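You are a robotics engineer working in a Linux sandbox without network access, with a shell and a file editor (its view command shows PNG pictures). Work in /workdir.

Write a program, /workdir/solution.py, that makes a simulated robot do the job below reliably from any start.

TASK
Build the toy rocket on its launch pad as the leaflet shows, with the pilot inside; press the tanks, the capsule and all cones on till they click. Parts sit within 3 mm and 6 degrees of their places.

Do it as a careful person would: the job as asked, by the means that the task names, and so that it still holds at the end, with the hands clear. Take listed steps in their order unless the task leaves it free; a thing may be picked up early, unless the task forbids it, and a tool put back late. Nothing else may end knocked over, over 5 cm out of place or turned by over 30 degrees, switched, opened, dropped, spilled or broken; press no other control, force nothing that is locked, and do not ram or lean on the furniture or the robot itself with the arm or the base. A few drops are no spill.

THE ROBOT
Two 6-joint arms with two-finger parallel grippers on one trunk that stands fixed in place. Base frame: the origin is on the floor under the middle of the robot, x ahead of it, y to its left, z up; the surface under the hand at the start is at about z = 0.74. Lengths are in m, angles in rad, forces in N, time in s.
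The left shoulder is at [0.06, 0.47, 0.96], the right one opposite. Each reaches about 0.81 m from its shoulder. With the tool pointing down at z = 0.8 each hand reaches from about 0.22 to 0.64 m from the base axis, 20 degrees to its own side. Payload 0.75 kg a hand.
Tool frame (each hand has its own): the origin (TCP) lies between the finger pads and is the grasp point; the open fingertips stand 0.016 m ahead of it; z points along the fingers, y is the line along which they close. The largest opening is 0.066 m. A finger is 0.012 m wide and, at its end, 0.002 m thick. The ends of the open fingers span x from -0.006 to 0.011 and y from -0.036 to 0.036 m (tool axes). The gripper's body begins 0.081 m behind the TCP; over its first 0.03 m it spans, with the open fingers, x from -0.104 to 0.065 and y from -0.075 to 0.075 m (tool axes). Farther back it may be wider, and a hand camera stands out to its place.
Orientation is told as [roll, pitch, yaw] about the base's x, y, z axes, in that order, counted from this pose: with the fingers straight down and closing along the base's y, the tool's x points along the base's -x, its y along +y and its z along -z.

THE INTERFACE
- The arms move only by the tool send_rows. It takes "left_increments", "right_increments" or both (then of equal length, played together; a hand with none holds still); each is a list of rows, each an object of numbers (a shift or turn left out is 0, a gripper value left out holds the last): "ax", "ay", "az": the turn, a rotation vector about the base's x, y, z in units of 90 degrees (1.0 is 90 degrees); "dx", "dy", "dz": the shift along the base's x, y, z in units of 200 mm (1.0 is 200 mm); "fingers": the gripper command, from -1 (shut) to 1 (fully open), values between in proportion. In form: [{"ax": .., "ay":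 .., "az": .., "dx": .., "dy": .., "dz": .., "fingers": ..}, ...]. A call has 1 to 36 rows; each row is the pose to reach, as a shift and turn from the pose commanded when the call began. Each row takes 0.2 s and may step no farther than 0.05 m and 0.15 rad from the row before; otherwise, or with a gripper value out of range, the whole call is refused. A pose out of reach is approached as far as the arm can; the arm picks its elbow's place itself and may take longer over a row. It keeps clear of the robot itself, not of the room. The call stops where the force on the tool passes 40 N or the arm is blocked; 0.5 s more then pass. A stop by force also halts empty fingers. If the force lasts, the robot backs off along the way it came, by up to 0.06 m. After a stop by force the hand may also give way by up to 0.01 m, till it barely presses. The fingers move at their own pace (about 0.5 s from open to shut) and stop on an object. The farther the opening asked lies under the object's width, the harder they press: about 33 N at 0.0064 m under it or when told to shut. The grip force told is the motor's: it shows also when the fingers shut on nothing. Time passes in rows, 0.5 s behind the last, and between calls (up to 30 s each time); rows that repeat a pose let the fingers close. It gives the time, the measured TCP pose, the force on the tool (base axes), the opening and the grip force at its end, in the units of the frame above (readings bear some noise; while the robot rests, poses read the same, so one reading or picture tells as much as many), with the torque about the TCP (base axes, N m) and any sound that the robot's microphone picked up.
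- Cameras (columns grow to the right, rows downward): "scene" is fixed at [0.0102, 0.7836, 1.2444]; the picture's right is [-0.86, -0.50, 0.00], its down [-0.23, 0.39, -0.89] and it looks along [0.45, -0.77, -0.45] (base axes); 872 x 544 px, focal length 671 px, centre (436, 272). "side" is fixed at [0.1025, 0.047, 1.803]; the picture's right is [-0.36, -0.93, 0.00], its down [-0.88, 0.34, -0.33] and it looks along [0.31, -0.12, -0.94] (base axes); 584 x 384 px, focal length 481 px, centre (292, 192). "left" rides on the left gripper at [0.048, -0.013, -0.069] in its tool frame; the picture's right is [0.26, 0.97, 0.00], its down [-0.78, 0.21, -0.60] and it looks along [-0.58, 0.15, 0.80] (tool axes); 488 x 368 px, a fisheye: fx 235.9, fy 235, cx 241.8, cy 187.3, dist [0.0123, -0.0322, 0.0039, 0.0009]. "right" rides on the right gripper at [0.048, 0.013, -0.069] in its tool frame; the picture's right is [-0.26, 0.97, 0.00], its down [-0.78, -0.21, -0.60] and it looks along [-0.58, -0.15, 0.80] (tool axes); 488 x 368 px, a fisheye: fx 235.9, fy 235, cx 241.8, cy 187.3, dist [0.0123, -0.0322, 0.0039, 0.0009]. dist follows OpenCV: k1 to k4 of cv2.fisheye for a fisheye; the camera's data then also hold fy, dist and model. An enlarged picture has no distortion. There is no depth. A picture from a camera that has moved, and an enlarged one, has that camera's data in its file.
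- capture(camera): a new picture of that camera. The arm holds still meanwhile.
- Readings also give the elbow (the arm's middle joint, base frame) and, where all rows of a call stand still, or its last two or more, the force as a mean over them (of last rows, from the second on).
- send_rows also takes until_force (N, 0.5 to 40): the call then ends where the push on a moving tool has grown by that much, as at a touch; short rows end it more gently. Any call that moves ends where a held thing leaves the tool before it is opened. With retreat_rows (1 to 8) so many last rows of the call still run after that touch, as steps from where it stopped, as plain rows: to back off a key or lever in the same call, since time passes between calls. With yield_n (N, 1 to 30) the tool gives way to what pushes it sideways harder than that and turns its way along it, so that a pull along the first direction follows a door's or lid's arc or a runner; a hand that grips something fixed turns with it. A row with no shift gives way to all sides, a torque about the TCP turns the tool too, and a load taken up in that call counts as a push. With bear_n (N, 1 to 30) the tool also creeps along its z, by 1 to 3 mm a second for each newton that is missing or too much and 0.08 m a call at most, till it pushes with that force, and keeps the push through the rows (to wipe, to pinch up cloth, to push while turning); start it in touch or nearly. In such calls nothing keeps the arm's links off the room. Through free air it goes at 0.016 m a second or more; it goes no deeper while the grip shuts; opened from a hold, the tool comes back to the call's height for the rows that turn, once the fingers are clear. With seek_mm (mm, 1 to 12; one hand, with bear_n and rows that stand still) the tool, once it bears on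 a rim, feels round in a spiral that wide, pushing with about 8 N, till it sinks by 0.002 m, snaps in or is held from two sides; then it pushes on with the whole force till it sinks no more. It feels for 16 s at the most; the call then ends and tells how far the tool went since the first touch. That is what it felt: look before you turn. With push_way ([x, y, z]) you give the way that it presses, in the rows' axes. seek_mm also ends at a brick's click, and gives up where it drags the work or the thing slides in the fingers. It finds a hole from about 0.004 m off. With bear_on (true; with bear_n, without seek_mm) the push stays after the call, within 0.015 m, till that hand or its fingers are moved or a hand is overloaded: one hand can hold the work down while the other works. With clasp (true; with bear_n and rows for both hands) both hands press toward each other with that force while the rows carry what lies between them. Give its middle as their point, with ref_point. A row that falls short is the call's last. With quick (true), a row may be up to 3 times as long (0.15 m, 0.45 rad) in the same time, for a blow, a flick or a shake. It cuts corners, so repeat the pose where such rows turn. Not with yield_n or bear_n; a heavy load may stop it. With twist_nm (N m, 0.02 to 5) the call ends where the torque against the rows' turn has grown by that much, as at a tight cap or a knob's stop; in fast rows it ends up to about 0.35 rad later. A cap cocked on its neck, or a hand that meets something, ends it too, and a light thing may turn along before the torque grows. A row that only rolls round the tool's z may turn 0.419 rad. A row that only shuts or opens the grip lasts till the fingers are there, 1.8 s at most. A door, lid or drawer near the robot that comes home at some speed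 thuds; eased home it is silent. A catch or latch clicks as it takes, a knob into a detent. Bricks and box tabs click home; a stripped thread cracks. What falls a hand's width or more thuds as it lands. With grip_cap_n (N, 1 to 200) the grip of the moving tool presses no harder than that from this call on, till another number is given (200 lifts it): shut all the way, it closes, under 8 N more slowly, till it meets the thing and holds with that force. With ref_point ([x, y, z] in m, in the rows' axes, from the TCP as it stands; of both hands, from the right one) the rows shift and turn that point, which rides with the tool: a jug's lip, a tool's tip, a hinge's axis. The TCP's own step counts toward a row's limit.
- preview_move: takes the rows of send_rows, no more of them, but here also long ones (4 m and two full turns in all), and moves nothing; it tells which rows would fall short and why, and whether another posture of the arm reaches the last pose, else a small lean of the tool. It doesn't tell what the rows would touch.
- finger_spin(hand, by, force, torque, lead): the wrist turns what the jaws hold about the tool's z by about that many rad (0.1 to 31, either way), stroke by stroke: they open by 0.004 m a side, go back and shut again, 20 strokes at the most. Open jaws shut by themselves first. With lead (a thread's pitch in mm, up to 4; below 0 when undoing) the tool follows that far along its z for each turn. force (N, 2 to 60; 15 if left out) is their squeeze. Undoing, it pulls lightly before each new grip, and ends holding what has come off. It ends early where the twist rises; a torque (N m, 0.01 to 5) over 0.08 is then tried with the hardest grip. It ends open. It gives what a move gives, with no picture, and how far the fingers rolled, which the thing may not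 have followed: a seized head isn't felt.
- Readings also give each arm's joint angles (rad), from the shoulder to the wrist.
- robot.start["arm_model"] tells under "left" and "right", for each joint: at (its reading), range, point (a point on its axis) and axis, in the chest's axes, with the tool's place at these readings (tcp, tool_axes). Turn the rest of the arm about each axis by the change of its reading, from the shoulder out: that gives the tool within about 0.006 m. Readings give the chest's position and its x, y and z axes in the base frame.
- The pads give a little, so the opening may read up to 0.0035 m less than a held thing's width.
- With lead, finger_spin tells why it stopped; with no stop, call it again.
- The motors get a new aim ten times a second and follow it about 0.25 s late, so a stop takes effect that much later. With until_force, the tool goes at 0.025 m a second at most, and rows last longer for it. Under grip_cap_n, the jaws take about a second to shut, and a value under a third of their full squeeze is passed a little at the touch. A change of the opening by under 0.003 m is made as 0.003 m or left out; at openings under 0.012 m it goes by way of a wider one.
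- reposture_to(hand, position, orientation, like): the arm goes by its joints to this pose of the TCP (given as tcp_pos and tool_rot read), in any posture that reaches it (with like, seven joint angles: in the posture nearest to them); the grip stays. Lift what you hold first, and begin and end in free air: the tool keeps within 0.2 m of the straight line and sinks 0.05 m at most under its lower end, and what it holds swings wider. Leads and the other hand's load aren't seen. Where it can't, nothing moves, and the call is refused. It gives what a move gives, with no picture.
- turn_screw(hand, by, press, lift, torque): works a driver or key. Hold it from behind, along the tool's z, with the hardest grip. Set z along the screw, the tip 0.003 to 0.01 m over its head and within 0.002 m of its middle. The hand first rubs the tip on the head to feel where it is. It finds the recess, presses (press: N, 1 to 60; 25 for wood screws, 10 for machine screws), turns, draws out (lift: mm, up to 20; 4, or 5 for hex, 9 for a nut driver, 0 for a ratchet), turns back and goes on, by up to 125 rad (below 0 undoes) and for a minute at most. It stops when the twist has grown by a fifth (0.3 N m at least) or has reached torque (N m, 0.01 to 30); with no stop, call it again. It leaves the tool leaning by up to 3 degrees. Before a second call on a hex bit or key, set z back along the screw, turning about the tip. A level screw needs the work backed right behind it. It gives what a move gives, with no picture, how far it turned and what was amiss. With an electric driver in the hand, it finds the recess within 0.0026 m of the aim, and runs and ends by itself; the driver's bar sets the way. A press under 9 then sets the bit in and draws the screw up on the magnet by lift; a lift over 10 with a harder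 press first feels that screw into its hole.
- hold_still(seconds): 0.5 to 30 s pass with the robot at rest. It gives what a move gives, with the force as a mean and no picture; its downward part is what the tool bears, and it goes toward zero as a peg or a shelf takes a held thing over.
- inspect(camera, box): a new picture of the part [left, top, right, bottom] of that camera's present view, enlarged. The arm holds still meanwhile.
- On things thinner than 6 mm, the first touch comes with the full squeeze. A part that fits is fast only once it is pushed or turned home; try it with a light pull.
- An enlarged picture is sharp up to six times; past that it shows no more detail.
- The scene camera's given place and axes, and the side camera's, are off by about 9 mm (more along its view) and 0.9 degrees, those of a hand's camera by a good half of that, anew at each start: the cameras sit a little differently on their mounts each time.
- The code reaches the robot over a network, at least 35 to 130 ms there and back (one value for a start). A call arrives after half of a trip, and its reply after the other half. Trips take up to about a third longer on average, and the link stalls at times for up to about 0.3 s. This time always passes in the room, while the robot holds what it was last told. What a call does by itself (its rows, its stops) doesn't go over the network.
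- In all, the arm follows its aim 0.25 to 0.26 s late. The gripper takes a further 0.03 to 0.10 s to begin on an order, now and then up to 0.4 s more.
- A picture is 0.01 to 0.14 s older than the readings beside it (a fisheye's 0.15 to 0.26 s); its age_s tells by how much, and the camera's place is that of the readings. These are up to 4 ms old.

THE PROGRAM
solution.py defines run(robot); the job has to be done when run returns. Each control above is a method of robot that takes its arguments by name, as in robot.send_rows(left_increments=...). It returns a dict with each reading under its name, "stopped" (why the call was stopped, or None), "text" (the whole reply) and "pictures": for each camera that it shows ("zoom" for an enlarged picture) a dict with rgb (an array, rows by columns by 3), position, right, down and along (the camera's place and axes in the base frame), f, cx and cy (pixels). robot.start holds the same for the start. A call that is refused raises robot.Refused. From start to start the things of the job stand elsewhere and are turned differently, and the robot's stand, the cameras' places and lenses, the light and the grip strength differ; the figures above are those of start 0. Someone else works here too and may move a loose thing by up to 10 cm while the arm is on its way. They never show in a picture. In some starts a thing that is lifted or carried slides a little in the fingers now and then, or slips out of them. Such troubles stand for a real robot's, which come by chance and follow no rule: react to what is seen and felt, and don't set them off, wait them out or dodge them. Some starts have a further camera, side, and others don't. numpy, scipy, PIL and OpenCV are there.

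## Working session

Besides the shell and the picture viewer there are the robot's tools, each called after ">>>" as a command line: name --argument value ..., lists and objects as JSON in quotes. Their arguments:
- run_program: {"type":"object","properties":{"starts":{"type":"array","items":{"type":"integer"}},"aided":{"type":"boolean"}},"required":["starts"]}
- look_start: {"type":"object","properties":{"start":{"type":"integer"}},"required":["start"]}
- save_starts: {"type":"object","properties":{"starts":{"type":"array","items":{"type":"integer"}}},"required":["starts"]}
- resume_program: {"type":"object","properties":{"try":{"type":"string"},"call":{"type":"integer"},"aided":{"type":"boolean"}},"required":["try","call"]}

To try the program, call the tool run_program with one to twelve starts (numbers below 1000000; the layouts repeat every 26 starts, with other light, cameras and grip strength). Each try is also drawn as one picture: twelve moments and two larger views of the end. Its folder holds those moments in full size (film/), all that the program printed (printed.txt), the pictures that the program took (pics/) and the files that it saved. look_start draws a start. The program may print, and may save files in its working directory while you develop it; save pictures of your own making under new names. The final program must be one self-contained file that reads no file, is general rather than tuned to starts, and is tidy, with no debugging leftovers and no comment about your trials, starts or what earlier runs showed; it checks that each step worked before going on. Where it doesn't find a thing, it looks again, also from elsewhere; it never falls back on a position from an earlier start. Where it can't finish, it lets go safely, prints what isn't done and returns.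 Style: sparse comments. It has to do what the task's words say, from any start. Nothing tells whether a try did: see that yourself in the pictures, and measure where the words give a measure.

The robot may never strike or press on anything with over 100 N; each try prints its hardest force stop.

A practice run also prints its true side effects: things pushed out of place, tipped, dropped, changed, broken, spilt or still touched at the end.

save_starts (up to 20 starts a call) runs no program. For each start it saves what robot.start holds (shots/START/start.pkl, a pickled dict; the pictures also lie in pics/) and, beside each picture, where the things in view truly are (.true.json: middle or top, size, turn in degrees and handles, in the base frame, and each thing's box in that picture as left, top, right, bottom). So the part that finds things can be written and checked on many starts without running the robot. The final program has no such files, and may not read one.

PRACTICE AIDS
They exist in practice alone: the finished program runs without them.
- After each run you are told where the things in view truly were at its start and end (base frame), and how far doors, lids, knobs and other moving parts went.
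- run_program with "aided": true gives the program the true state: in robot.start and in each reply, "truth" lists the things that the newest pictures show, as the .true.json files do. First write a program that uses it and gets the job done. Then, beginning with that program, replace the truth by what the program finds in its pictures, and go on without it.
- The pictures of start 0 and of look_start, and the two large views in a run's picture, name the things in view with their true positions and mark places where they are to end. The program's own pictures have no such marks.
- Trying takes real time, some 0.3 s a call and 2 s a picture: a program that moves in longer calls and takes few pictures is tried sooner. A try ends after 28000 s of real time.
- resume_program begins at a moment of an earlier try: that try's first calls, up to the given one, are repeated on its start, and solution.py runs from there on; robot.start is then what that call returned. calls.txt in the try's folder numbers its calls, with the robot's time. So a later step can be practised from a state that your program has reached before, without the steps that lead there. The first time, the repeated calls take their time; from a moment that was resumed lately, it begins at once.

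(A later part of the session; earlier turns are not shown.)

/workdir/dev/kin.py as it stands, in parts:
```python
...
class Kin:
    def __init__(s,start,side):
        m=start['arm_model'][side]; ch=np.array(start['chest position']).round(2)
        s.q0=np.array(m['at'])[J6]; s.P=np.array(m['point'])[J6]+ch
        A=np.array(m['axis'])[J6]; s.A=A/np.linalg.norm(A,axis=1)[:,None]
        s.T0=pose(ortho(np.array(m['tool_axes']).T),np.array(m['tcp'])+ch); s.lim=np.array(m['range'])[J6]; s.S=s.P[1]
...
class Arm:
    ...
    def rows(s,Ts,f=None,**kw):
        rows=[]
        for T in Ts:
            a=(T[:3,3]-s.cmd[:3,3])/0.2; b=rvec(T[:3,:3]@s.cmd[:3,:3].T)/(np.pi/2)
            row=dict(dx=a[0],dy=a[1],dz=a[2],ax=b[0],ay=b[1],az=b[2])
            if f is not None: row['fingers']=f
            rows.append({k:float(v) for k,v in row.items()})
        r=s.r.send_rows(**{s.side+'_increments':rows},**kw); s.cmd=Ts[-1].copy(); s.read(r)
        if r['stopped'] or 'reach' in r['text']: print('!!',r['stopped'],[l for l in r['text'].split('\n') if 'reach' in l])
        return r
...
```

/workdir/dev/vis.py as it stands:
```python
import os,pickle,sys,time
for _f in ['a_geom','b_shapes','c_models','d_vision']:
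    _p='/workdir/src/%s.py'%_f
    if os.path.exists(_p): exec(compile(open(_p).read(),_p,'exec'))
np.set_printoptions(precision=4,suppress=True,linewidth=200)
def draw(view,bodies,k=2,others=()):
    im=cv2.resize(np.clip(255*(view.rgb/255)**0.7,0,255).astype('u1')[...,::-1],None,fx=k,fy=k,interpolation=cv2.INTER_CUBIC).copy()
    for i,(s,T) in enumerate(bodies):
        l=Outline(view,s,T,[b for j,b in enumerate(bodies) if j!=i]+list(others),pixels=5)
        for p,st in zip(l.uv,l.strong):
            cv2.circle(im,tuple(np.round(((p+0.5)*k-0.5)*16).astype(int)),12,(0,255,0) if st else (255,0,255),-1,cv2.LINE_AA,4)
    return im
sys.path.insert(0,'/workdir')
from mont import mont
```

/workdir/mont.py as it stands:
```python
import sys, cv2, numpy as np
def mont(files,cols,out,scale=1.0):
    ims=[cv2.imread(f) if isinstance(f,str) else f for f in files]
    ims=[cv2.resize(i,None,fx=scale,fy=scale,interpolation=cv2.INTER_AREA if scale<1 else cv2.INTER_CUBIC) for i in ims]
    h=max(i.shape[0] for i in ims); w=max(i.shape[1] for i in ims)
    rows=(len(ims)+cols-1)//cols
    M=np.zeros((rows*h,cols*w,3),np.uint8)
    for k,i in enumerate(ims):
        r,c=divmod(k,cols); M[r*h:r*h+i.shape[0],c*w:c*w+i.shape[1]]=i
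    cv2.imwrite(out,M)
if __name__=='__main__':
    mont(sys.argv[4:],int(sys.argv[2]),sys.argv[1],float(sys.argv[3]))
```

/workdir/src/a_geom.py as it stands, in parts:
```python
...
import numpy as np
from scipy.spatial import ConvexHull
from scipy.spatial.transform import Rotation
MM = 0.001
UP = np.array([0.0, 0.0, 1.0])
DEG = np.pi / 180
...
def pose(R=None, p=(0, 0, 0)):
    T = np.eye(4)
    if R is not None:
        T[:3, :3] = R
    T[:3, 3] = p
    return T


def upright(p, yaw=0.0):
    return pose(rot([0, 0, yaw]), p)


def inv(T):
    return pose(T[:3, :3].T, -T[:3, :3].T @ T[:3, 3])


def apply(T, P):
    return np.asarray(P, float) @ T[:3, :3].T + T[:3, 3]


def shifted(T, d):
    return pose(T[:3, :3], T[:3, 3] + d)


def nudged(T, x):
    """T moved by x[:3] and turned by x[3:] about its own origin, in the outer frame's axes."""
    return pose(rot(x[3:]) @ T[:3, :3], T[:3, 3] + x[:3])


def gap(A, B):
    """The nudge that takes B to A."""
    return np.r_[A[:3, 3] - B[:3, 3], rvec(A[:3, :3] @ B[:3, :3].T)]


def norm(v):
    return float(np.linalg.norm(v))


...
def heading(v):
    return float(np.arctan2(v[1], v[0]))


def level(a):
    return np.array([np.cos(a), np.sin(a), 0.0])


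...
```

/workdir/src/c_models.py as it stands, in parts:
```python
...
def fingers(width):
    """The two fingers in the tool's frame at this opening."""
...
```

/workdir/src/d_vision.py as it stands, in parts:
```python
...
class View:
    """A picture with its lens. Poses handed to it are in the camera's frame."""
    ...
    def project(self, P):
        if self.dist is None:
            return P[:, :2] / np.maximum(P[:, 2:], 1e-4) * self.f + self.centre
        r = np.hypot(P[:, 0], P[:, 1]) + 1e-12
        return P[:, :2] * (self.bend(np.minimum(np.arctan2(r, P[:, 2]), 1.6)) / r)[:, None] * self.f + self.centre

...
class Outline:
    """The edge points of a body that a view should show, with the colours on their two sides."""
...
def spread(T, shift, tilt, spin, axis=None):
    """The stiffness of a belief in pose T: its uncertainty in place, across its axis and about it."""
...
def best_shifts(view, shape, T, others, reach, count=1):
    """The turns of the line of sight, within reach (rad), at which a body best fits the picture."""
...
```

View /workdir/v/a.png

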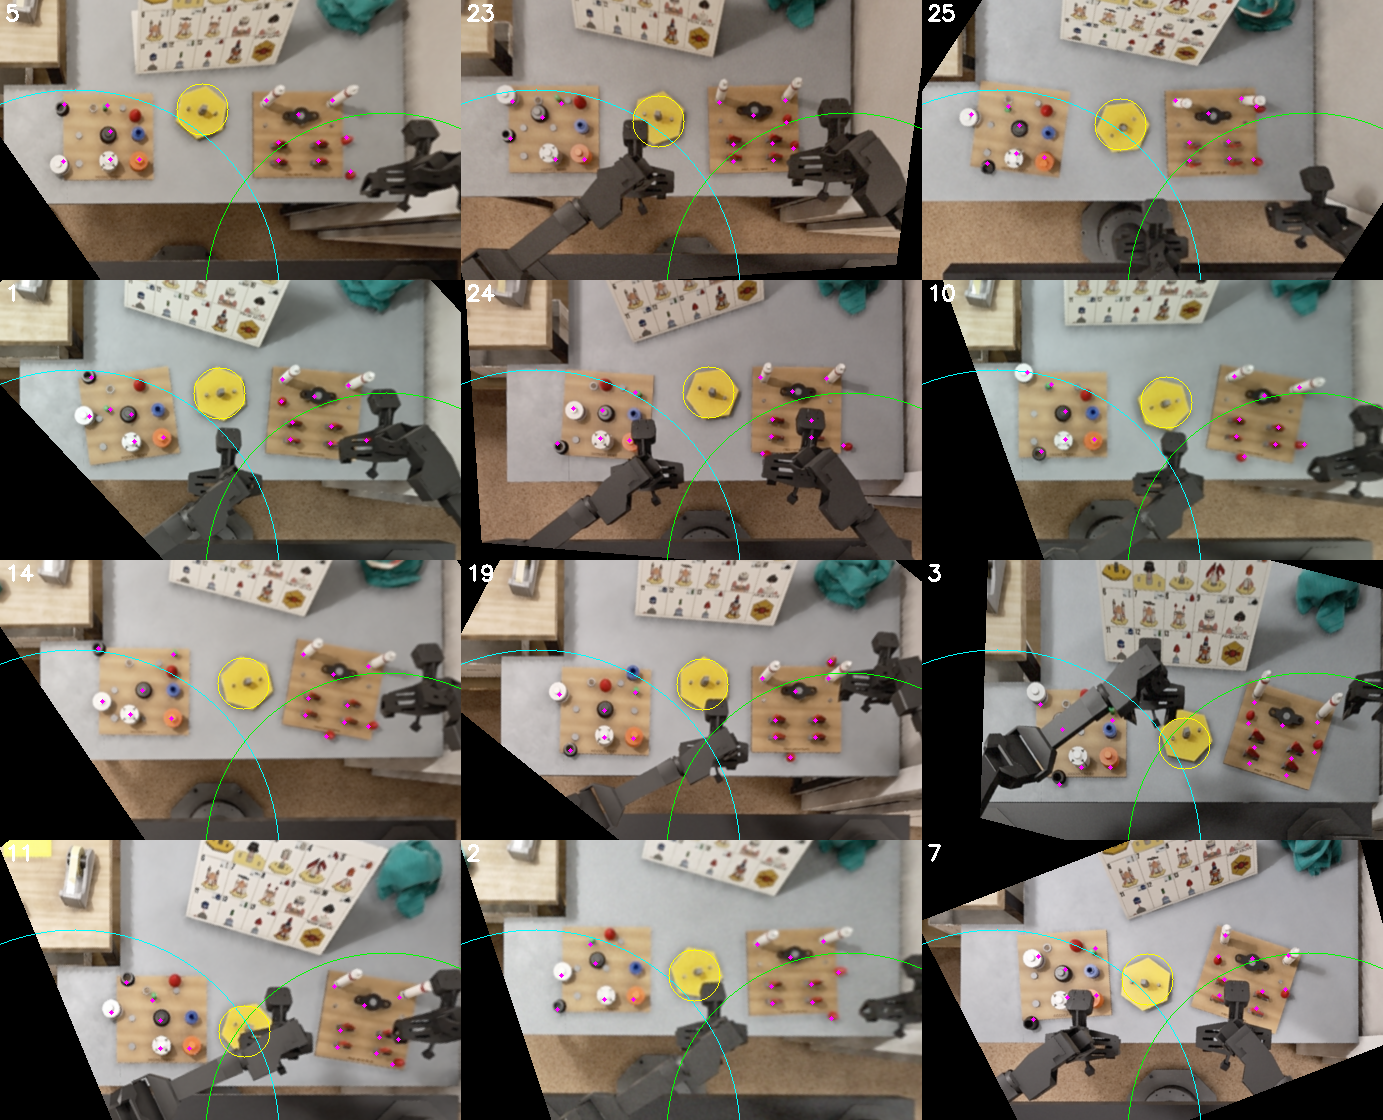

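```bash
cd /workdir
python - <<'E'
import pickle,numpy as np,cv2,sys
sys.path.insert(0,'dev')
from vis import *
ims=[]
for s in range(0,36,3):
    st=pickle.load(open(f'/workdir/shots/{s}/start.pkl','rb'))
    for side in ('left',) if s%2 else ('right',):
        ims.append(st['pictures'][side]['rgb'][...,::-1].copy())
mont(ims,4,'v/a.png',0.72)
print(st['pictures']['left'].keys(), st['text'][-600:])
E
```

```text
dict_keys(['position', 'right', 'down', 'along', 'f', 'cx', 'cy', 'fy', 'dist', 'model', 'age_s', 'rgb']) e: [0.1, 0.5, 0.7]
left_wrist_torque: [0.02, -0.01, 0.01]
left_width: 0.066
left_grasp_force: 0.1
left_joint angles: [0.935, 0.429, 0.0, 1.096, 0.0, 1.641, 0.93]
left_elbow: [0.166, 0.3259, 1.2081]
right_tcp_pos: [0.4391, -0.3225, 1.0427]
right_tool_rot: [-0.007, 0.018, 0.002]
right_ft_force: [-0.4, -0.2, 0.8]
right_wrist_torque: [0.01, -0.04, 0.03]
right_width: 0.066
right_grasp_force: 0.0
right_joint angles: [0.37, 0.175, 0.0, 1.405, 0.002, 1.581, 0.368]
right_elbow: [0.1631, -0.4299, 1.2449]
chest position: [0.0001, -0.0, 0.96]
chest axes: [[1.0, 0.0, 0.0], [0.0, 1.0, 0.0], [0.0, 0.0, 1.0]]
```

View /workdir/v/a.png

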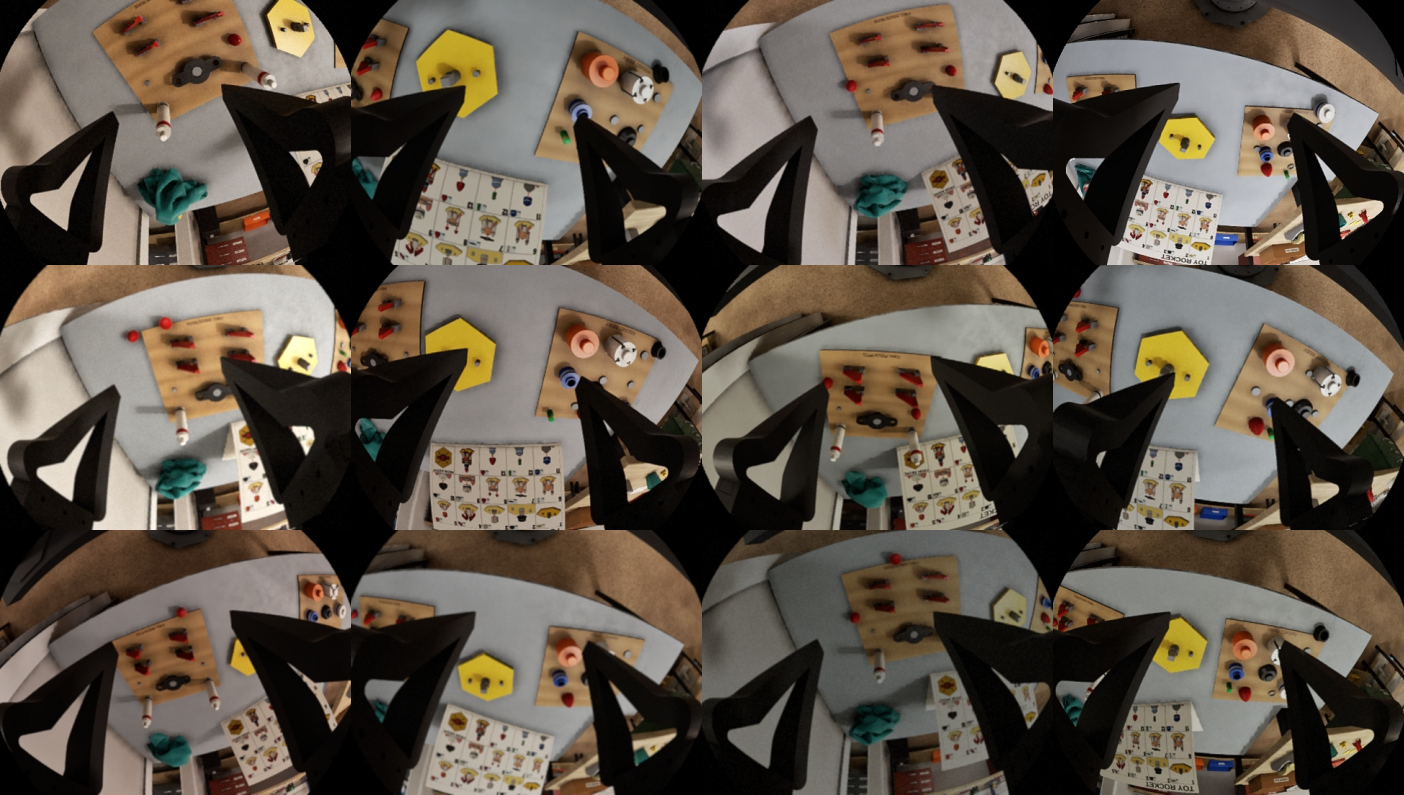

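```bash
cd /workdir; cat > src/e_arm.py <<'E'


# ---------------------------------------------------------------- the arms

TABLE = 0.74
OPEN = 0.066
FLAW_SIZE = np.r_[[0.04] * 6, [0.004] * 3, [0.008] * 3, [0.012] * 7]
USUAL_FLAWS = np.r_[np.zeros(12), 0.0, 0.02, 0.01, -0.015, -0.008, 0.0, 0.005]


class Trouble(Exception):
    """A step did not go as planned and may be tried again."""


def about_z(a):
    c, s = np.cos(a), np.sin(a)
    return np.array([[c, -s, 0], [s, c, 0], [0, 0, 1]])


def about_y(a):
    c, s = np.cos(a), np.sin(a)
    return np.array([[c, 0, s], [0, 1, 0], [-s, 0, c]])


def pointing(p, tilt, yaw):
    """The tool at p, its fingers swung out from straight down by tilt, toward yaw."""
    return pose(about_z(yaw) @ about_y(np.pi - tilt), p)


class Chain:
    """The nominal kinematics of an arm: shoulder, elbow and a spherical wrist."""

    def __init__(self, start, side):
        model = start["arm_model"][side]
        point = np.array(model["point"])
        self.shoulder = point[1] + np.round(start["chest position"], 2)
        upper = point[3] - point[1]
        self.upper, self.fore, self.hand = norm(upper), norm(point[5] - point[3]), norm(model["tcp"] - point[5])
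        self.crook = np.arctan2(upper @ level(model["at"][0]), upper[2]) - model["at"][1]
        self.limits = np.delete(model["range"], 2, 0)
        self.stretch = 0.98 * (self.upper + self.fore)

    def forward(self, q):
        base = about_z(q[0])
        fore = base @ about_y(q[1] + q[2])
        R = fore @ about_z(q[3]) @ about_y(q[4]) @ about_z(q[5])
        elbow = self.shoulder + self.upper * (base @ about_y(q[1] + self.crook))[:, 2]
        return pose(R, elbow + self.fore * fore[:, 2] + self.hand * R[:, 2])

    def inverse(self, T):
        """The joints for pose T; a wrist out of reach is drawn in toward the shoulder."""
        w = T[:3, 3] - self.hand * T[:3, 2] - self.shoulder
        out = min(np.hypot(w[0], w[1]), np.sqrt(max(self.stretch ** 2 - w[2] ** 2, 0.01)))
        d, pitch = np.hypot(out, w[2]), np.arctan2(out, w[2])
        a, b = (np.arccos(np.clip((u * u + d * d - v * v) / (2 * u * d), -1, 1))
                for u, v in ((self.upper, self.fore), (self.fore, self.upper)))
        M = (about_z(heading(w)) @ about_y(pitch + b)).T @ T[:3, :3]
        return np.array([heading(w), pitch - a - self.crook, a + b + self.crook, np.arctan2(M[1, 2], M[0, 2]),
                         np.arccos(np.clip(M[2, 2], -1, 1)), np.arctan2(M[2, 1], -M[2, 0])])

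    def axes(self, q):
        """The joints' axes and a point on each."""
        base = about_z(q[0])
        fore = base @ about_y(q[1] + q[2])
        roll = fore @ about_z(q[3])
        elbow = self.shoulder + self.upper * (base @ about_y(q[1] + self.crook))[:, 2]
        wrist = elbow + self.fore * fore[:, 2]
        return (np.array([UP, base[:, 1], base[:, 1], fore[:, 2], roll[:, 1], (roll @ about_y(q[4]))[:, 2]]),
                np.array([self.shoulder, self.shoulder, elbow, wrist, wrist, wrist]))

    def bent(self, q, flaws):
        """How far the true joints lie from their readings: offsets and sag under gravity."""
        axes = self.axes(q)[0]
        x, y, _ = axes[5]
        hand = axes @ [-y, x, 0]
        upper, fore, k = np.sin(q[1] + self.crook), np.sin(q[1] + q[2]), flaws[12:]
        return flaws[:6] + [0, k[0] * upper + k[1] * fore + k[2] * hand[1], k[3] * fore + k[4] * hand[2],
                            k[5] * hand[3], k[6] * hand[4], 0]


class Arm:
    """One arm with its camera. Poses are true ones, as far as the calibration (flaws, tip) knows."""

    def __init__(self, robot, side):
        self.robot, self.side, self.sign = robot, side, 1 if side == "left" else -1
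        self.chain = Chain(robot.start, side)
        self.flaws, self.tip, self.gain = USUAL_FLAWS.copy(), np.zeros(3), 1.0
        self.read(robot.start)
        self.aim, self.lag = self.q, np.zeros(6)
        self.lens = View(robot.start["pictures"][side])
        self.mount = inv(self.chain.forward(self.q)) @ self.lens.told

    def read(self, reply):
        R = Rotation.from_euler("xyz", reply[self.side + "_tool_rot"]).as_matrix() @ about_y(np.pi)
        self.q = self.chain.inverse(pose(R, reply[self.side + "_tcp_pos"]))
        self.width = reply[self.side + "_width"]
        self.force = np.array(reply[self.side + "_ft_force"])
        self.reply = reply

    def tool(self, q=None):
        q = self.q if q is None else q
        return self.chain.forward(q + self.chain.bent(q, self.flaws)) @ pose(None, self.tip)

    def camera(self, q, flaws=None):
        flaws = self.flaws if flaws is None else flaws
        return self.chain.forward(q + self.chain.bent(q, flaws)) @ nudged(self.mount, flaws[6:12])

    def joints(self, T):
        true = self.chain.inverse(T @ pose(None, -self.tip))
        return true - self.chain.bent(true - self.chain.bent(true, self.flaws), self.flaws)

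    def play(self, qs, width=None, **options):
        """Commands these joint readings one after the other, in as many rows as it takes."""
        steps = [self.aim]
        for q in qs:
            last = steps[-1]
            d = gap(self.chain.forward(q), self.chain.forward(last))
            n = int(max(norm(d[:3]) / 0.04, norm(d[3:]) / 0.13, np.abs(q - last).max() / 0.2)) + 1
            steps += [last + (q - last) * (i + 1) / n for i in range(n)]
        for first in range(1, len(steps), 36):
            origin, part = self.chain.forward(self.aim), steps[first:first + 36]
            moves = [gap(self.chain.forward(q), origin) / np.repeat([0.2, np.pi / 2], 3) for q in part]
            rows = [dict(zip(("dx", "dy", "dz", "ax", "ay", "az"), map(float, m))) for m in moves]
            if width is not None:
                rows[0]["fingers"] = float(np.clip(2 * width / OPEN - 1, -1, 1))
            self.read(self.robot.send_rows(**{self.side + "_increments": rows}, **options))
            self.aim = part[-1]
            if self.reply["stopped"]:
                self.aim = self.q
                raise Trouble(f"the {self.side} arm stopped: {self.reply['stopped']}")

    def route(self, poses):
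        """Joints along straight lines through these poses; the wrist turns as its joints would."""
        qs = [self.aim]
        for T in poses:
            a, b = qs[-1], self.joints(T)
            p = self.tool(a)[:3, 3]
            d = gap(self.tool(b), self.tool(a))
            n = int(max(norm(d[:3]) / 0.033, norm(d[3:]) / 0.11, np.abs(b - a).max() / 0.11)) + 1
            for s in np.arange(1, n) / n:
                between = a + s * (b - a)
                q = self.joints(pose(self.tool(between)[:3, :3], p + s * d[:3]))
                qs.append(q if np.abs(q - between).max() < 0.6 else between)
            qs.append(b)
        return qs[1:]

    def move(self, *poses, width=None):
        qs = self.route(poses)
        self.play(qs + qs[-1:], width)

    def grip(self, width):
        self.play([self.aim], width)

    def run_up(self, q, side=1):
        """A posture above q from which every joint comes down to q against its friction."""
        raised = q + [0.014 * side, -0.042, -0.03, 0, 0, 0]
        wrist = self.chain.axes(raised)[1][5]
        R = self.chain.forward(q)[:3, :3]
        d = self.chain.inverse(pose(R, wrist + self.chain.hand * R[:, 2]))[3:] - q[3:]
        down = self.chain.inverse(shifted(self.chain.forward(q), -0.01 * UP))[3:] - q[3:]
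        way = np.where(np.abs(down) > 0.002, -np.sign(down), np.where(d < 0, -1, 1))
        return np.r_[raised[:3], q[3:] + way * np.maximum(way * d, 0.018)]

    def settle(self, T, via=(), side=1, width=None):
        """Comes down to T in the way that repeats best, allowing for the lag seen last time."""
        q = self.joints(T)
        up = self.run_up(q, side) - q
        aim = q + self.lag * np.r_[side, 1, 1, np.sign(up[3:])]
        lead = self.route([*via, self.tool(aim + up)]) if via else [aim + up]
        self.play(lead + [aim + s * up for s in (1, 0.65, 0.35, 0.12, 0, 0)], width)
        self.lag = np.clip((aim - self.q) * np.r_[side, 1, 1, np.sign(up[3:])], -0.03, 0.03)

    def look(self, points=None, margin=10):
        """A picture, enlarged on these points if any are given. It carries the camera's pose."""
        picture = None
        if points is not None:
            uv = self.lens.project(apply(inv(self.camera(self.q)), points))
            low, high = np.maximum(uv.min(0) - margin, 0), np.minimum(uv.max(0) + margin, self.lens.size)
            if (high - low).min() > 16 and (high - low).max() < 400:
                box = [int(v) for v in (*low, *high)]
                picture = self.robot.inspect(camera=self.side, box=box)["pictures"]["zoom"]
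        view = View(picture or self.robot.capture(camera=self.side)["pictures"][self.side], self.gain)
        view.q = self.chain.inverse(view.told @ inv(self.mount))
        view.arm, view.width = self, self.width
        return self.placed(view)

    def placed(self, view):
        view.pose = self.camera(view.q)
        view.C = inv(view.pose)
        view.hand = (fingers(view.width), self.tool(view.q))
        return view


def calibrate(arms, sightings, pad):
    """Fits the arms' flaws and the pad's place to (view, pad in the camera's frame, stiffness) sightings."""
    floor = np.diag(np.repeat([0.4 * MM, 0.2 * DEG], 3) ** 2)
    weights = [np.linalg.cholesky(np.linalg.inv(4 * np.linalg.inv(K) + floor)).T for _, _, K in sightings]

    def misfit(x):
        flaws = dict(zip(arms, x[4:].reshape(len(arms), -1)))
        errors = []
        for (view, seen, _), w in zip(sightings, weights):
            e = w @ gap(inv(view.arm.camera(view.q, flaws[view.arm])) @ upright(x[:3], x[3]), seen)
            errors.append(e / (1 + e @ e / 40) ** 0.4)
        return np.concatenate(errors + [(f - USUAL_FLAWS) / FLAW_SIZE for f in flaws.values()]
                              + [[(x[2] - TABLE) / (2 * MM)]])

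    x = np.r_[pad[:3, 3], heading(pad[:3, 0]), np.concatenate([arm.flaws for arm in arms])]
    x = least_squares(misfit, x, x_scale=0.01, max_nfev=15, ftol=1e-3).x
    for arm, flaws in zip(arms, x[4:].reshape(len(arms), -1)):
        arm.flaws = flaws
    return upright(x[:3], x[3])
E
sed -i 's/^from scipy.spatial import ConvexHull/from scipy.optimize import least_squares\nfrom scipy.spatial import ConvexHull/' src/a_geom.py
cat > dev/vis.py <<'E'
import os,pickle,sys,time,glob,json
for _p in sorted(glob.glob('/workdir/src/*.py')): exec(compile(open(_p).read(),_p,'exec'))
np.set_printoptions(precision=4,suppress=True,linewidth=200,legacy='1.25')
def draw(view,bodies,k=2,others=(),gamma=0.7):
    im=cv2.resize(np.clip(255*(view.rgb/255)**gamma,0,255).astype('u1')[...,::-1],None,fx=k,fy=k,interpolation=cv2.INTER_CUBIC).copy()
    for i,(s,T) in enumerate(bodies):
        l=Outline(view,s,T,[b for j,b in enumerate(bodies) if j!=i]+list(others),pixels=5)
        for p,st in zip(l.uv,l.strong):
            cv2.circle(im,tuple(np.round(((p+0.5)*k-0.5)*16).astype(int)),12,(0,255,0) if st else (255,0,255),-1,cv2.LINE_AA,4)
    return im
sys.path.insert(0,'/workdir')
from mont import mont
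U6=np.array([1e3]*3+[1/DEG]*3)
E
cat > dev/t_kin.py <<'E'
from vis import *
class R: pass
for s in (3,0):
  r=R(); r.start=pickle.load(open(f'/workdir/shots/{s}/start.pkl','rb'))
  for side in ('left','right'):
    a=Arm(r,side); c=a.chain; print(c.upper,c.fore,c.hand,c.crook,a.q,np.array(r.start[side+'_joint angles']),a.mount[:3,3])
    T=a.tool(); print(gap(a.tool(a.joints(T)),T)*U6, (a.run_up(a.q)-a.q))
E
cd dev; python t_kin.py
```

```text
0.30586745495393913 0.2999860496756474 0.1996646438406159 -1.4809242847112336 [-1.0184  2.5153 -1.0584 -0.0007  1.7099 -1.0113] [1.018 0.836 0.    0.621 0.002 1.709 1.011] [ 0.0478 -0.0127 -0.0703]
[ 0.     -0.     -0.0001  0.      0.     -0.    ] [ 0.014  -0.042  -0.03    0.018   0.0682  0.018 ]
0.30583018163680314 0.2999629977180519 0.1997312944933768 0.19609892418366162 [ 0.0078 -0.2553  1.9716 -0.0028  1.4423  0.0152] [ 0.007 -0.255  0.     1.97  -0.002  1.443  0.012] [ 0.048   0.0119 -0.0704]
[ 0.0001  0.     -0.     -0.      0.     -0.    ] [ 0.014 -0.042 -0.03   0.018  0.072  0.018]
0.30583990910278536 0.300024349011876 0.19975840407852685 -1.2941437003928875 [-1.1134  2.1597 -0.86    0.0004  1.8652 -1.1082] [1.114 0.67  0.    0.628 0.    1.868 1.108] [ 0.0481 -0.0132 -0.0703]
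[ 0.     -0.     -0.0001  0.      0.      0.    ] [ 0.014 -0.042 -0.03   0.018  0.072  0.018]
0.305885305302494 0.29993214232556004 0.1997380784928102 0.19600068085770495 [ 0.2399  0.2315  1.4276 -0.0026  1.5016  0.237 ] [ 0.241  0.232  0.     1.428 -0.003  1.503  0.236] [ 0.0484  0.0124 -0.0704]
[ 0.      0.     -0.0001 -0.      0.     -0.    ] [ 0.014 -0.042 -0.03   0.018  0.072  0.018]
```

```bash
cd /workdir; sed -i 's/np.arctan2(upper @ level(model\["at"\]\[0\]), upper\[2\])/np.arctan2(upper @ np.cross(model["axis"][1], UP), upper[2])/' src/e_arm.py; cd dev; python t_kin.py | cut -c1-200
cd ..
cat > src/f_search.py <<'E'


# ---------------------------------------------------------------- finding things

def corners(shape, T):
    return apply(T, shape.corners)


def balance(view):
    """The gain that makes the grey table in this view neutral and of a usual brightness."""
    rgb = view.rgb[:view.size[1] // 2].reshape(-1, 3) + 1
    tone = rgb.mean(1)
    rgb = rgb[(tone > 0.6 * np.percentile(tone, 80)) & (np.ptp(rgb, axis=1) < 0.3 * tone) & (tone < 245)]
    return 140 / np.median(rgb, 0) if len(rgb) > 500 else 1.0


def on_plane(view, uv, z):
    """Where the rays of these pixels meet the level z."""
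    rays = view.rays(np.atleast_2d(uv)) @ view.pose[:3, :3].T
    return view.pose[:3, 3] + rays * ((z - view.pose[2, 3]) / np.minimum(rays[:, 2], -0.05))[:, None]


def fit(view, shape, T, stiffness, others=(), reaches=(16, 8, 4, 3), start=None):
    """A body believed at T, fitted to one view; all poses are in the base frame."""
    return Fit(shape, T if start is None else start, [(view, view.C, [view.hand, *others])], T, stiffness, reaches)


def locate(view, shape, T, reach, stiffness, others=(), tries=2):
    """Like fit, for a body that may lie as much as reach (m) off T."""
    seen = view.C @ T
    hidden = [(s, view.C @ P) for s, P in (view.hand, *others)]
    starts = [view.pose @ pose(R) @ seen for R in best_shifts(view, shape, seen, hidden, reach / norm(seen[:3, 3]), tries)]
    fits = [fit(view, shape, pose(T[:3, :3], S[:3, 3]), stiffness, others, start=S) for S in starts]
    return max(fits or [fit(view, shape, T, stiffness, others)], key=lambda f: f.score)


def spot_pad(view):
    """The pad's pose from the largest yellow patch of a whole picture, or None."""
    shape = SHAPES["pad"]
    _, labels, stats, _ = cv2.connectedComponentsWithStats(
        cv2.morphologyEx((view.colours[..., YELLOW] > 0.5).astype(np.uint8), cv2.MORPH_OPEN, np.ones((3, 3))))
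    if len(stats) < 2:
        return None
    v, u = np.nonzero(labels == 1 + stats[1:, cv2.CC_STAT_AREA].argmax())
    (x, y), radius = cv2.minEnclosingCircle(on_plane(view, np.c_[u, v], TABLE + 0.016)[:, :2].astype(np.float32))
    if not 0.055 < radius < 0.13:
        return None
    guesses = [upright([x, y, TABLE], yaw * DEG) for yaw in (0, 20, 40)]
    best = max((fit(view, shape, T, spread(T, 0.03, 0.08, 0.3), reaches=(20, 12, 8, 4)) for T in guesses),
               key=lambda f: f.score)
    return best.T if best.score > 0.4 else None


def pegs_in_line(view, T):
    """The hexagon fits in three ways; this picks the one whose pegs and post fit too."""
    turned = [T @ upright((0, 0, 0), k * np.pi / 3) for k in range(3)]
    fits = [fit(view, SHAPES["pad"], S, spread(S, 0.005, 0.03, 0.03), reaches=(4, 3)) for S in turned]
    return max(fits, key=lambda f: f.score)


def sighting(view, found):
    """A fit of the pad as the calibration takes it, in the camera's frame."""
    R = np.kron(np.eye(2), view.C[:3, :3])
    return view, view.C @ found.T, R @ found.info @ R.T


def find_fingers(arm, view):
    """Sets where the fingertips are from a view of the fingers; tells how well they fit."""
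    shape, T = view.hand
    found = Fit(shape, T, [(view, view.C, [])], T, spread(T, 0.005, 0.003, 0.003), (28, 16, 8, 4))
    if found.score > 0.3:
        arm.tip = arm.tip + T[:3, :3].T @ (found.T[:3, 3] - T[:3, 3])
    return found.score
E
cat > solution.py <<'E'
import sys; sys.path.insert(0,'/workdir/dev')
from vis import *
def run(robot):
    t0=time.time(); arms=[Arm(robot,s) for s in ('left','right')]; views=[]; sights=[]; pad=None
    def home(a): a.move(pointing([0.27,0.36*a.sign,1.02],10*DEG,0))
    for a in arms: home(a)
    for a in arms:
        s=a.sign
        for i in range(7):
            if i<4:
                x,y,z,t,az=[(0.29,0.14,1.0,20,-10),(0.29,0.38,0.99,20,-25),(0.45,0.40,0.97,10,-50),(0.45,0.2,0.97,10,-20)][i]
                T=pointing([x,y*s,z],t*DEG,az*s*DEG)
            else:
                az=heading(pad[:3,3]-a.chain.shoulder)+[55,0,-55][i-4]*DEG*s
                T=pointing(pad[:3,3]*[1,1,0]-[0.06,0.12,0.06][i-4]*level(az)+[0,0,[0.92,0.9,0.92][i-4]],[15,35,15][i-4]*DEG,az)
            a.settle(T,via=[shifted(T,0.03*UP)])
            print(a.side,i,(gap(a.tool(),T)*U6).round(1),a.lag.round(4))
            if i<4:
                v=a.look()
                if i==0: a.gain=balance(v); print('gain',a.gain); v=a.look()
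                views.append(v)
            if i==0: guess=spot_pad(v)
            else: guess=pad
            z=a.look(corners(SHAPES['pad'],guess),25)
            f=locate(z,SHAPES['pad'],guess,0.04,spread(guess,0.02,0.06,0.06))
            if i==0:
                f=pegs_in_line(z,f.T)
                if pad is None: pad=upright(f.T[:3,3]*[1,1,0]+[0,0,TABLE],heading(f.T[:3,0]))
                if f.T[:3,0]@pad[:3,0]<0: f.T=f.T@upright((0,0,0),np.pi)
            print('  pad',round(f.score,2),round(f.count),(gap(f.T,pad)*U6).round(1))
            if f.score>0.45: sights.append(sighting(z,f)); pad=calibrate(arms,sights,pad)
            if i in(3,5):
                for w in (0.066,0.03):
                    a.play([a.aim]*3,w); z=a.look(apply(a.tool(),[(x,y,zz) for x in (-0.02,0.02) for y in (-w/2-0.012,w/2+0.012) for zz in (-0.02,0.02)]))
                    a.tip=np.zeros(3); a.placed(z); sc=find_fingers(a,z); print('  tip',round(sc,2),a.tip*1000); views.append(z)
                a.grip(OPEN)
        print(a.side,(a.flaws[:6]/DEG).round(2),(a.flaws[6:12]*U6).round(2),(a.flaws[12:]/DEG).round(2)); a.move(shifted(a.tool(),0.1*UP)); home(a)
    print(pad[:3,3],heading(pad[:3,0])/DEG,time.time()-t0)
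    for a in arms: a.robot=None
    for v in views+[s[0] for s in sights]: v.colours=None; v.rgb=v.rgb.astype('f2')
    pickle.dump((arms,views,sights,pad),open('log.pkl','wb'))
E
```

```text
0.30586745495393913 0.2999860496756474 0.1996646438406159 0.19599834142686923 [-1.0184  0.8384  0.6185 -0.0007  1.7099 -1.0113] [1.018 0.836 0.    0.621 0.002 1.709 1.011] [ 0.0478 -0.0127 -0.0703]
[ 0.     -0.     -0.0001  0.      0.     -0.    ] [ 0.014  -0.042  -0.03    0.018   0.0682  0.018 ]
0.30583018163680314 0.2999629977180519 0.1997312944933768 0.1960975190209423 [ 0.0078 -0.2553  1.9716 -0.0028  1.4423  0.0152] [ 0.007 -0.255  0.     1.97  -0.002  1.443  0.012] [ 0.048   0.0119 -0.07
[ 0.0001  0.     -0.     -0.      0.     -0.    ] [ 0.014 -0.042 -0.03   0.018  0.072  0.018]
0.30583990910278536 0.300024349011876 0.19975840407852685 0.1959750987006974 [-1.1134  0.6696  0.6301  0.0004  1.8652 -1.1082] [1.114 0.67  0.    0.628 0.    1.868 1.108] [ 0.0481 -0.0132 -0.0703]
[ 0.     -0.     -0.0001  0.      0.      0.    ] [ 0.014 -0.042 -0.03   0.018  0.072  0.018]
0.305885305302494 0.29993214232556004 0.1997380784928102 0.19599549323450183 [ 0.2399  0.2315  1.4276 -0.0026  1.5016  0.237 ] [ 0.241  0.232  0.     1.428 -0.003  1.503  0.236] [ 0.0484  0.0124 -0.07
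[ 0.      0.     -0.0001 -0.      0.     -0.    ] [ 0.014 -0.042 -0.03   0.018  0.072  0.018]
```

>>> run_program --starts '[5,30]'

```text
start 5: the program ran to its end; ended at 92 s after 64 calls; force stops 0; side effects: none; picture: runs/010_start5/film.png
truly, at the start (base frame, m): launch pad middle [0.619, 0.086, 0.768], turned -101.0 degrees; engine bell middle [0.632, 0.504, 0.755], turned 160.0 degrees; tail section middle [0.468, 0.365, 0.773], turned -90.0 degrees; rocket fin middle [0.465, -0.144, 0.777], turned -90.0 degrees; rocket fin middle [0.465, -0.264, 0.777], turned -90.0 degrees; rocket fin middle [0.517, -0.145, 0.777], turned -90.0 degrees; rocket fin middle [0.517, -0.265, 0.777], turned -90.0 degrees; side booster middle [0.646, -0.107, 0.805], turned -90.0 degrees; side booster middle [0.645, -0.307, 0.805], turned -90.0 degrees; booster yoke middle [0.603, -0.206, 0.763], turned -90.0 degrees; toy pilot middle [0.631, 0.374, 0.762], turned -16.0 degrees; fuel tank middle [0.468, 0.277, 0.774], turned -90.0 degrees; booster cone middle [0.429, -0.362, 0.755], turned 36.0 degrees; booster cone middle [0.533, -0.35, 0.759], turned -86.0 degrees; oxygen tank middle [0.461, 0.509, 0.766], turned 122.0 degrees; adapter cone middle [0.552, 0.365, 0.761], turned -90.0 degrees
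truly, at the end (base frame, m): launch pad middle [0.619, 0.086, 0.768], turned -101.0 degrees; engine bell middle [0.632, 0.504, 0.755], turned 160.0 degrees; tail section middle [0.468, 0.365, 0.773], turned -90.0 degrees; rocket fin middle [0.465, -0.144, 0.777], turned -90.0 degrees; rocket fin middle [0.465, -0.264, 0.777], turned -90.0 degrees; rocket fin middle [0.517, -0.145, 0.777], turned -90.0 degrees; rocket fin middle [0.517, -0.265, 0.777], turned -90.0 degrees; side booster middle [0.646, -0.107, 0.805], turned -90.0 degrees; side booster middle [0.645, -0.307, 0.805], turned -90.0 degrees; booster yoke middle [0.603, -0.206, 0.763], turned -90.0 degrees; toy pilot middle [0.631, 0.374, 0.762], turned -16.0 degrees; fuel tank middle [0.468, 0.277, 0.774], turned -90.0 degrees; booster cone middle [0.429, -0.362, 0.755], turned 36.0 degrees; booster cone middle [0.533, -0.35, 0.759], turned -86.0 degrees; oxygen tank middle [0.461, 0.509, 0.766], turned 122.0 degrees; adapter cone middle [0.552, 0.365, 0.761], turned -90.0 degrees
  0.0059]
gain [0.976  1.0029 1.0434]
  pad 0.27 323 [  0.    0.  -17.9  -4.1   5.9   0.2]
left 1 [ 1.8 -1.8  3.7 -1.  -1.   0.2] [ 0.0003  0.0132  0.0082  0.0052 -0.0104  0.0012]
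  pad 0.27 259 [38.1 -0.8 22.1 -5.4  1.3  0.9]
left 2 [ 1.1  4.4 -2.6  0.1 -0.3  0.6] [-0.0098  0.012   0.0003  0.0031  0.0031  0.0021]
  pad 0.29 344 [46.4 -0.2 26.4 -3.   1.7  8.8]
left 3 [-2.9 -0.9 -2.9  0.9  0.2 -0.7] [-0.0005  0.0083 -0.0031  0.0136 -0.0025  0.0015]
  pad 0.2 315 [ 28.4 -12.4  -3.7  -3.8  -1.8  -2.1]
  tip 0.79 [-1.9057 -2.3935 -4.5543]
  tip 0.75 [-1.0903 -2.6542 -5.8169]
left 4 [-22.5  21.7  -9.1   1.    1.2  -0.1] [-0.0014 -0.0144  0.0122  0.0116 -0.021  -0.0058]
  pad 0.19 357 [  5.3 -12.7   0.8  -4.1   2.2   5.3]
left 5 [ 0.3  2.8  7.5 -1.  -1.   0.8] [-0.0053  0.0083 -0.0076  0.0167  0.0008  0.0088]
  pad 0.15 323 [26.1 -1.8  6.3 -0.5 -3.7  1.4]
  tip 0.55 [-3.0193 -3.0888 -1.7315]
  tip 0.75 [-1.1525 -2.6279 -5.5792]
left 6 [-31.6  13.3  -3.7  -1.5   0.9   0.6] [-0.0112  0.0108 -0.0293 -0.0133  0.0175  0.0069]
  pad 0.22 378 [14.1 -7.5  9.8 -2.4  1.8  4.8]
left [0. 0. 0. 0. 0. 0.] [0. 0. 0. 0. 0. 0.] [ 0.    1.15  0.57 -0.86 -0.46  0.    0.29]
right 0 [-3.   1.6  3.6  0.4 -0.3  0.9] [-0.0085  0.0097 -0.001   0.0002  0.0015 -0.0075]
gain [0.7011 0.7562 0.8069]
  pad 0.81 84 [27.9  6.7  8.1 -1.  -2.3 19. ]
right 1 [-0.1 -0.6  3.   0.2  0.2  0.4] [ 0.0028  0.0115  0.0088  0.0129 -0.0132  0.0141]
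  pad 0.0 0 [0. 0. 0. 0. 0. 0.]
right 2 [-0.1  0.2 -3.4  0.2  0.8 -0.1] [ 0.0046  0.0005  0.0119  0.0176 -0.019   0.0147]
  pad 0.55 179 [ -7.6 -22.2  -5.9  -2.    0.5   0.2]
right 3 [-0.5  1.3 -2.1 -0.3 -0.7  1.8] [-0.001   0.0031 -0.0002  0.0101 -0.0014 -0.0085]
  pad 0.13 27 [-5.7 -5.5 -5.9  1.9  0.9 -2.7]
  tip 0.71 [-1.5618  0.3724  4.2128]
  tip 0.72 [-0.5262  0.4744  1.9724]
right 4 [ -93.5 -118.8   -2.8   -0.8   -0.8    0.4] [-0.0098  0.0103 -0.0265 -0.0098  0.0145 -0.0036]
  pad 0.57 233 [ 3.6  6.4 -4.   0.3 -1.5 -0.4]
right 5 [ 2.4 -0.5 -0.5  0.6  1.   0.1] [ 0.0002  0.0005 -0.0082  0.0226  0.0012  0.0181]
  pad 0.57 350 [ 2.   6.   2.3 -0.3 -0.1  0. ]
  tip 0.77 [ 0.3316  0.0253 -2.3645]
  tip 0.71 [ 1.071   0.2407 -3.8048]
right 6 [-122.  -100.7   -0.    -0.9    0.4   -0.9] [-0.0002  0.0013 -0.0075  0.012  -0.0115 -0.0014]
  pad 0.69 231 [-2.3 -1.5  3.4 -0.1 -0.4 -0.1]
right [-0.   -1.29  1.31  2.8   0.4  -1.03] [-0.01 -3.16 -5.34 -0.31 -0.13 -0.01] [ 0.16  1.09  0.02 -0.68 -0.34 -0.05  0.43]
[0.6067 0.0933 0.7397] 20.154199072418354 67.2614803314209

start 30: the program ran to its end; ended at 92 s after 64 calls; force stops 0; side effects: none; picture: runs/010_start30/film.png
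truly, at the start (base frame, m): launch pad middle [0.478, 0.012, 0.768], turned -79.0 degrees; engine bell middle [0.367, 0.378, 0.756], turned -96.0 degrees; tail section middle [0.359, 0.29, 0.773], turned -96.0 degrees; rocket fin middle [0.363, -0.244, 0.777], turned -88.0 degrees; rocket fin middle [0.368, -0.364, 0.777], turned -88.0 degrees; rocket fin middle [0.415, -0.242, 0.777], turned -88.0 degrees; rocket fin middle [0.42, -0.362, 0.777], turned -88.0 degrees; side booster middle [0.541, -0.198, 0.805], turned -88.0 degrees; side booster middle [0.549, -0.398, 0.805], turned -88.0 degrees; booster yoke middle [0.503, -0.3, 0.763], turned -88.0 degrees; toy pilot middle [0.542, 0.259, 0.762], turned -174.0 degrees; fuel tank middle [0.35, 0.202, 0.774], turned -96.0 degrees; booster cone middle [0.314, -0.318, 0.758], turned 13.0 degrees; booster cone middle [0.437, -0.436, 0.761], turned 74.0 degrees; oxygen tank middle [0.486, 0.363, 0.767], turned 161.0 degrees; adapter cone middle [0.442, 0.282, 0.761], turned -96.0 degrees
truly, at the end (base frame, m): launch pad middle [0.478, 0.012, 0.768], turned -79.0 degrees; engine bell middle [0.367, 0.378, 0.756], turned -96.0 degrees; tail section middle [0.359, 0.29, 0.773], turned -96.0 degrees; rocket fin middle [0.363, -0.244, 0.777], turned -88.0 degrees; rocket fin middle [0.368, -0.364, 0.777], turned -88.0 degrees; rocket fin middle [0.415, -0.242, 0.777], turned -88.0 degrees; rocket fin middle [0.42, -0.362, 0.777], turned -88.0 degrees; side booster middle [0.541, -0.198, 0.805], turned -88.0 degrees; side booster middle [0.549, -0.398, 0.805], turned -88.0 degrees; booster yoke middle [0.503, -0.3, 0.763], turned -88.0 degrees; toy pilot middle [0.542, 0.259, 0.762], turned -174.0 degrees;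 fuel tank middle [0.35, 0.202, 0.774], turned -96.0 degrees; booster cone middle [0.314, -0.318, 0.758], turned 13.0 degrees; booster cone middle [0.437, -0.436, 0.761], turned 74.0 degrees; oxygen tank middle [0.486, 0.363, 0.767], turned 161.0 degrees; adapter cone middle [0.442, 0.282, 0.761], turned -96.0 degrees
-0.0026 -0.0155]
gain [0.7452 0.7398 0.7642]
  pad 0.72 360 [  0.    0.  -11.8   3.    1.4   0. ]
left 1 [-0.3  2.2  5.2 -0.5  1.3 -0.3] [-0.03    0.0195  0.0217 -0.03   -0.03   -0.03  ]
  pad 0.83 63 [ 0.9  7.3  1.5  0.2 -0.6  0.2]
left 2 [ -4.8 -14.   -6.1  -2.2   1.8  -2.3] [-0.0162  0.0028  0.0198  0.0189 -0.03    0.0104]
  pad 0.45 78 [-0.1 -4.1  0.1  0.2  1.6 -0.9]
left 3 [-6.1 -6.   0.3 -2.1  0.5 -1.5] [-0.0146  0.0176 -0.0026 -0.0223 -0.0066 -0.0218]
  pad 0.73 304 [-0.4  2.1 -0.9  0.2  0.5  0. ]
  tip 0.78 [ 3.6971  2.7189 -4.3895]
  tip 0.73 [ 4.3048  2.4132 -5.4575]
left 4 [-1.6  0.6 -4.8  0.1 -0.8 -0. ] [-0.0087  0.03   -0.03   -0.0077  0.03   -0.0061]
  pad 0.73 368 [-2.1 -0.9 -1.7  0.1  0.2  0.1]
left 5 [ 0.7 -0.4 -2.   0.7  1.9 -1.1] [-0.0207  0.0161 -0.0025 -0.03   -0.0163 -0.03  ]
  pad 0.75 370 [ 0.9  1.5 -0.4  0.1  0.4  0. ]
  tip 0.77 [ 1.3646 -0.2982 -3.3849]
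  tip 0.71 [ 1.9715 -0.5975 -4.416 ]
left 6 [-4.6 -0.1 -8.7  1.5  0.9 -2.4] [-0.0134 -0.0102  0.0222 -0.0227 -0.03   -0.0017]
  pad 0.77 390 [-1.   1.6 -0.  -0.1  0.2 -0.1]
left [ 0.   -0.32  0.59 -0.48 -3.27  0.16] [-1.12 -3.56  1.87 -0.12 -0.12  0.05] [-0.23  0.84  0.2  -0.85 -0.66 -0.41  0.52]
right 0 [-2.9  0.3  1.9 -0.1 -0.3  0.6] [-0.0092  0.0073 -0.0036  0.0052 -0.0018 -0.0015]
gain [1.4678 1.4356 1.4763]
  pad 0.64 344 [-4.5 -9.2 -6.5  0.2  0.8 -3.1]
right 1 [ 2.2 -1.5  3.2  0.3 -0.3 -0.3] [ 0.0046  0.0087  0.0048  0.0124 -0.0051  0.0089]
  pad 0.4 103 [-2.5 -1.8 -6.1 -1.  -1.4 -1.2]
right 2 [-0.7  0.3 -3.  -0.1  0.7  0.2] [ 0.0031  0.0007  0.0057  0.011  -0.01    0.0093]
  pad 0.0 0 [0. 0. 0. 0. 0. 0.]
right 3 [-1.   1.5 -0.5 -0.2 -0.7 -0.1] [-0.0057  0.0055 -0.0043 -0.0023  0.0031 -0.0042]
  pad 0.58 221 [-2.6  3.2 -2.  -0.5  0.4 -0.2]
  tip 0.8 [ 6.1472  0.1856 -3.6488]
  tip 0.47 [ 4.4609  0.7359 -5.8576]
right 4 [-5.  -5.9 -4.2 -0.6 -0.5  0.4] [-0.0115  0.0156 -0.03   -0.0154  0.0238 -0.0006]
  pad 0.75 397 [-0.7  4.7  2.9  0.3 -0.4 -0.1]
right 5 [ 4.   0.1  0.3  0.4  0.9 -0.5] [-0.0005  0.0069 -0.0124  0.02    0.0089  0.0242]
  pad 0.71 384 [ 0.3 -0.6 -1.2 -0.2  0.1 -0.1]
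  tip 0.7 [ 0.651   0.1082 -2.4529]
  tip 0.72 [ 1.4898  0.1709 -4.5508]
right 6 [ -8.7 -10.5  -4.   -1.2   1.   -1.3] [ 0.0016 -0.009   0.007   0.0126 -0.0157 -0.0018]
  pad 0.73 393 [-0.1 -2.5 -0.4 -0.2  0.1 -0.2]
right [-0.53 -0.38 -0.08  0.46 -0.52 -3.72] [-5.08 -2.28  0.39  0.15 -0.32 -0.14] [-0.11  1.19  0.36 -0.88 -0.46 -0.2   0.19]
[0.4864 0.0096 0.7409] 100.59589666222624 69.93876600265503
```

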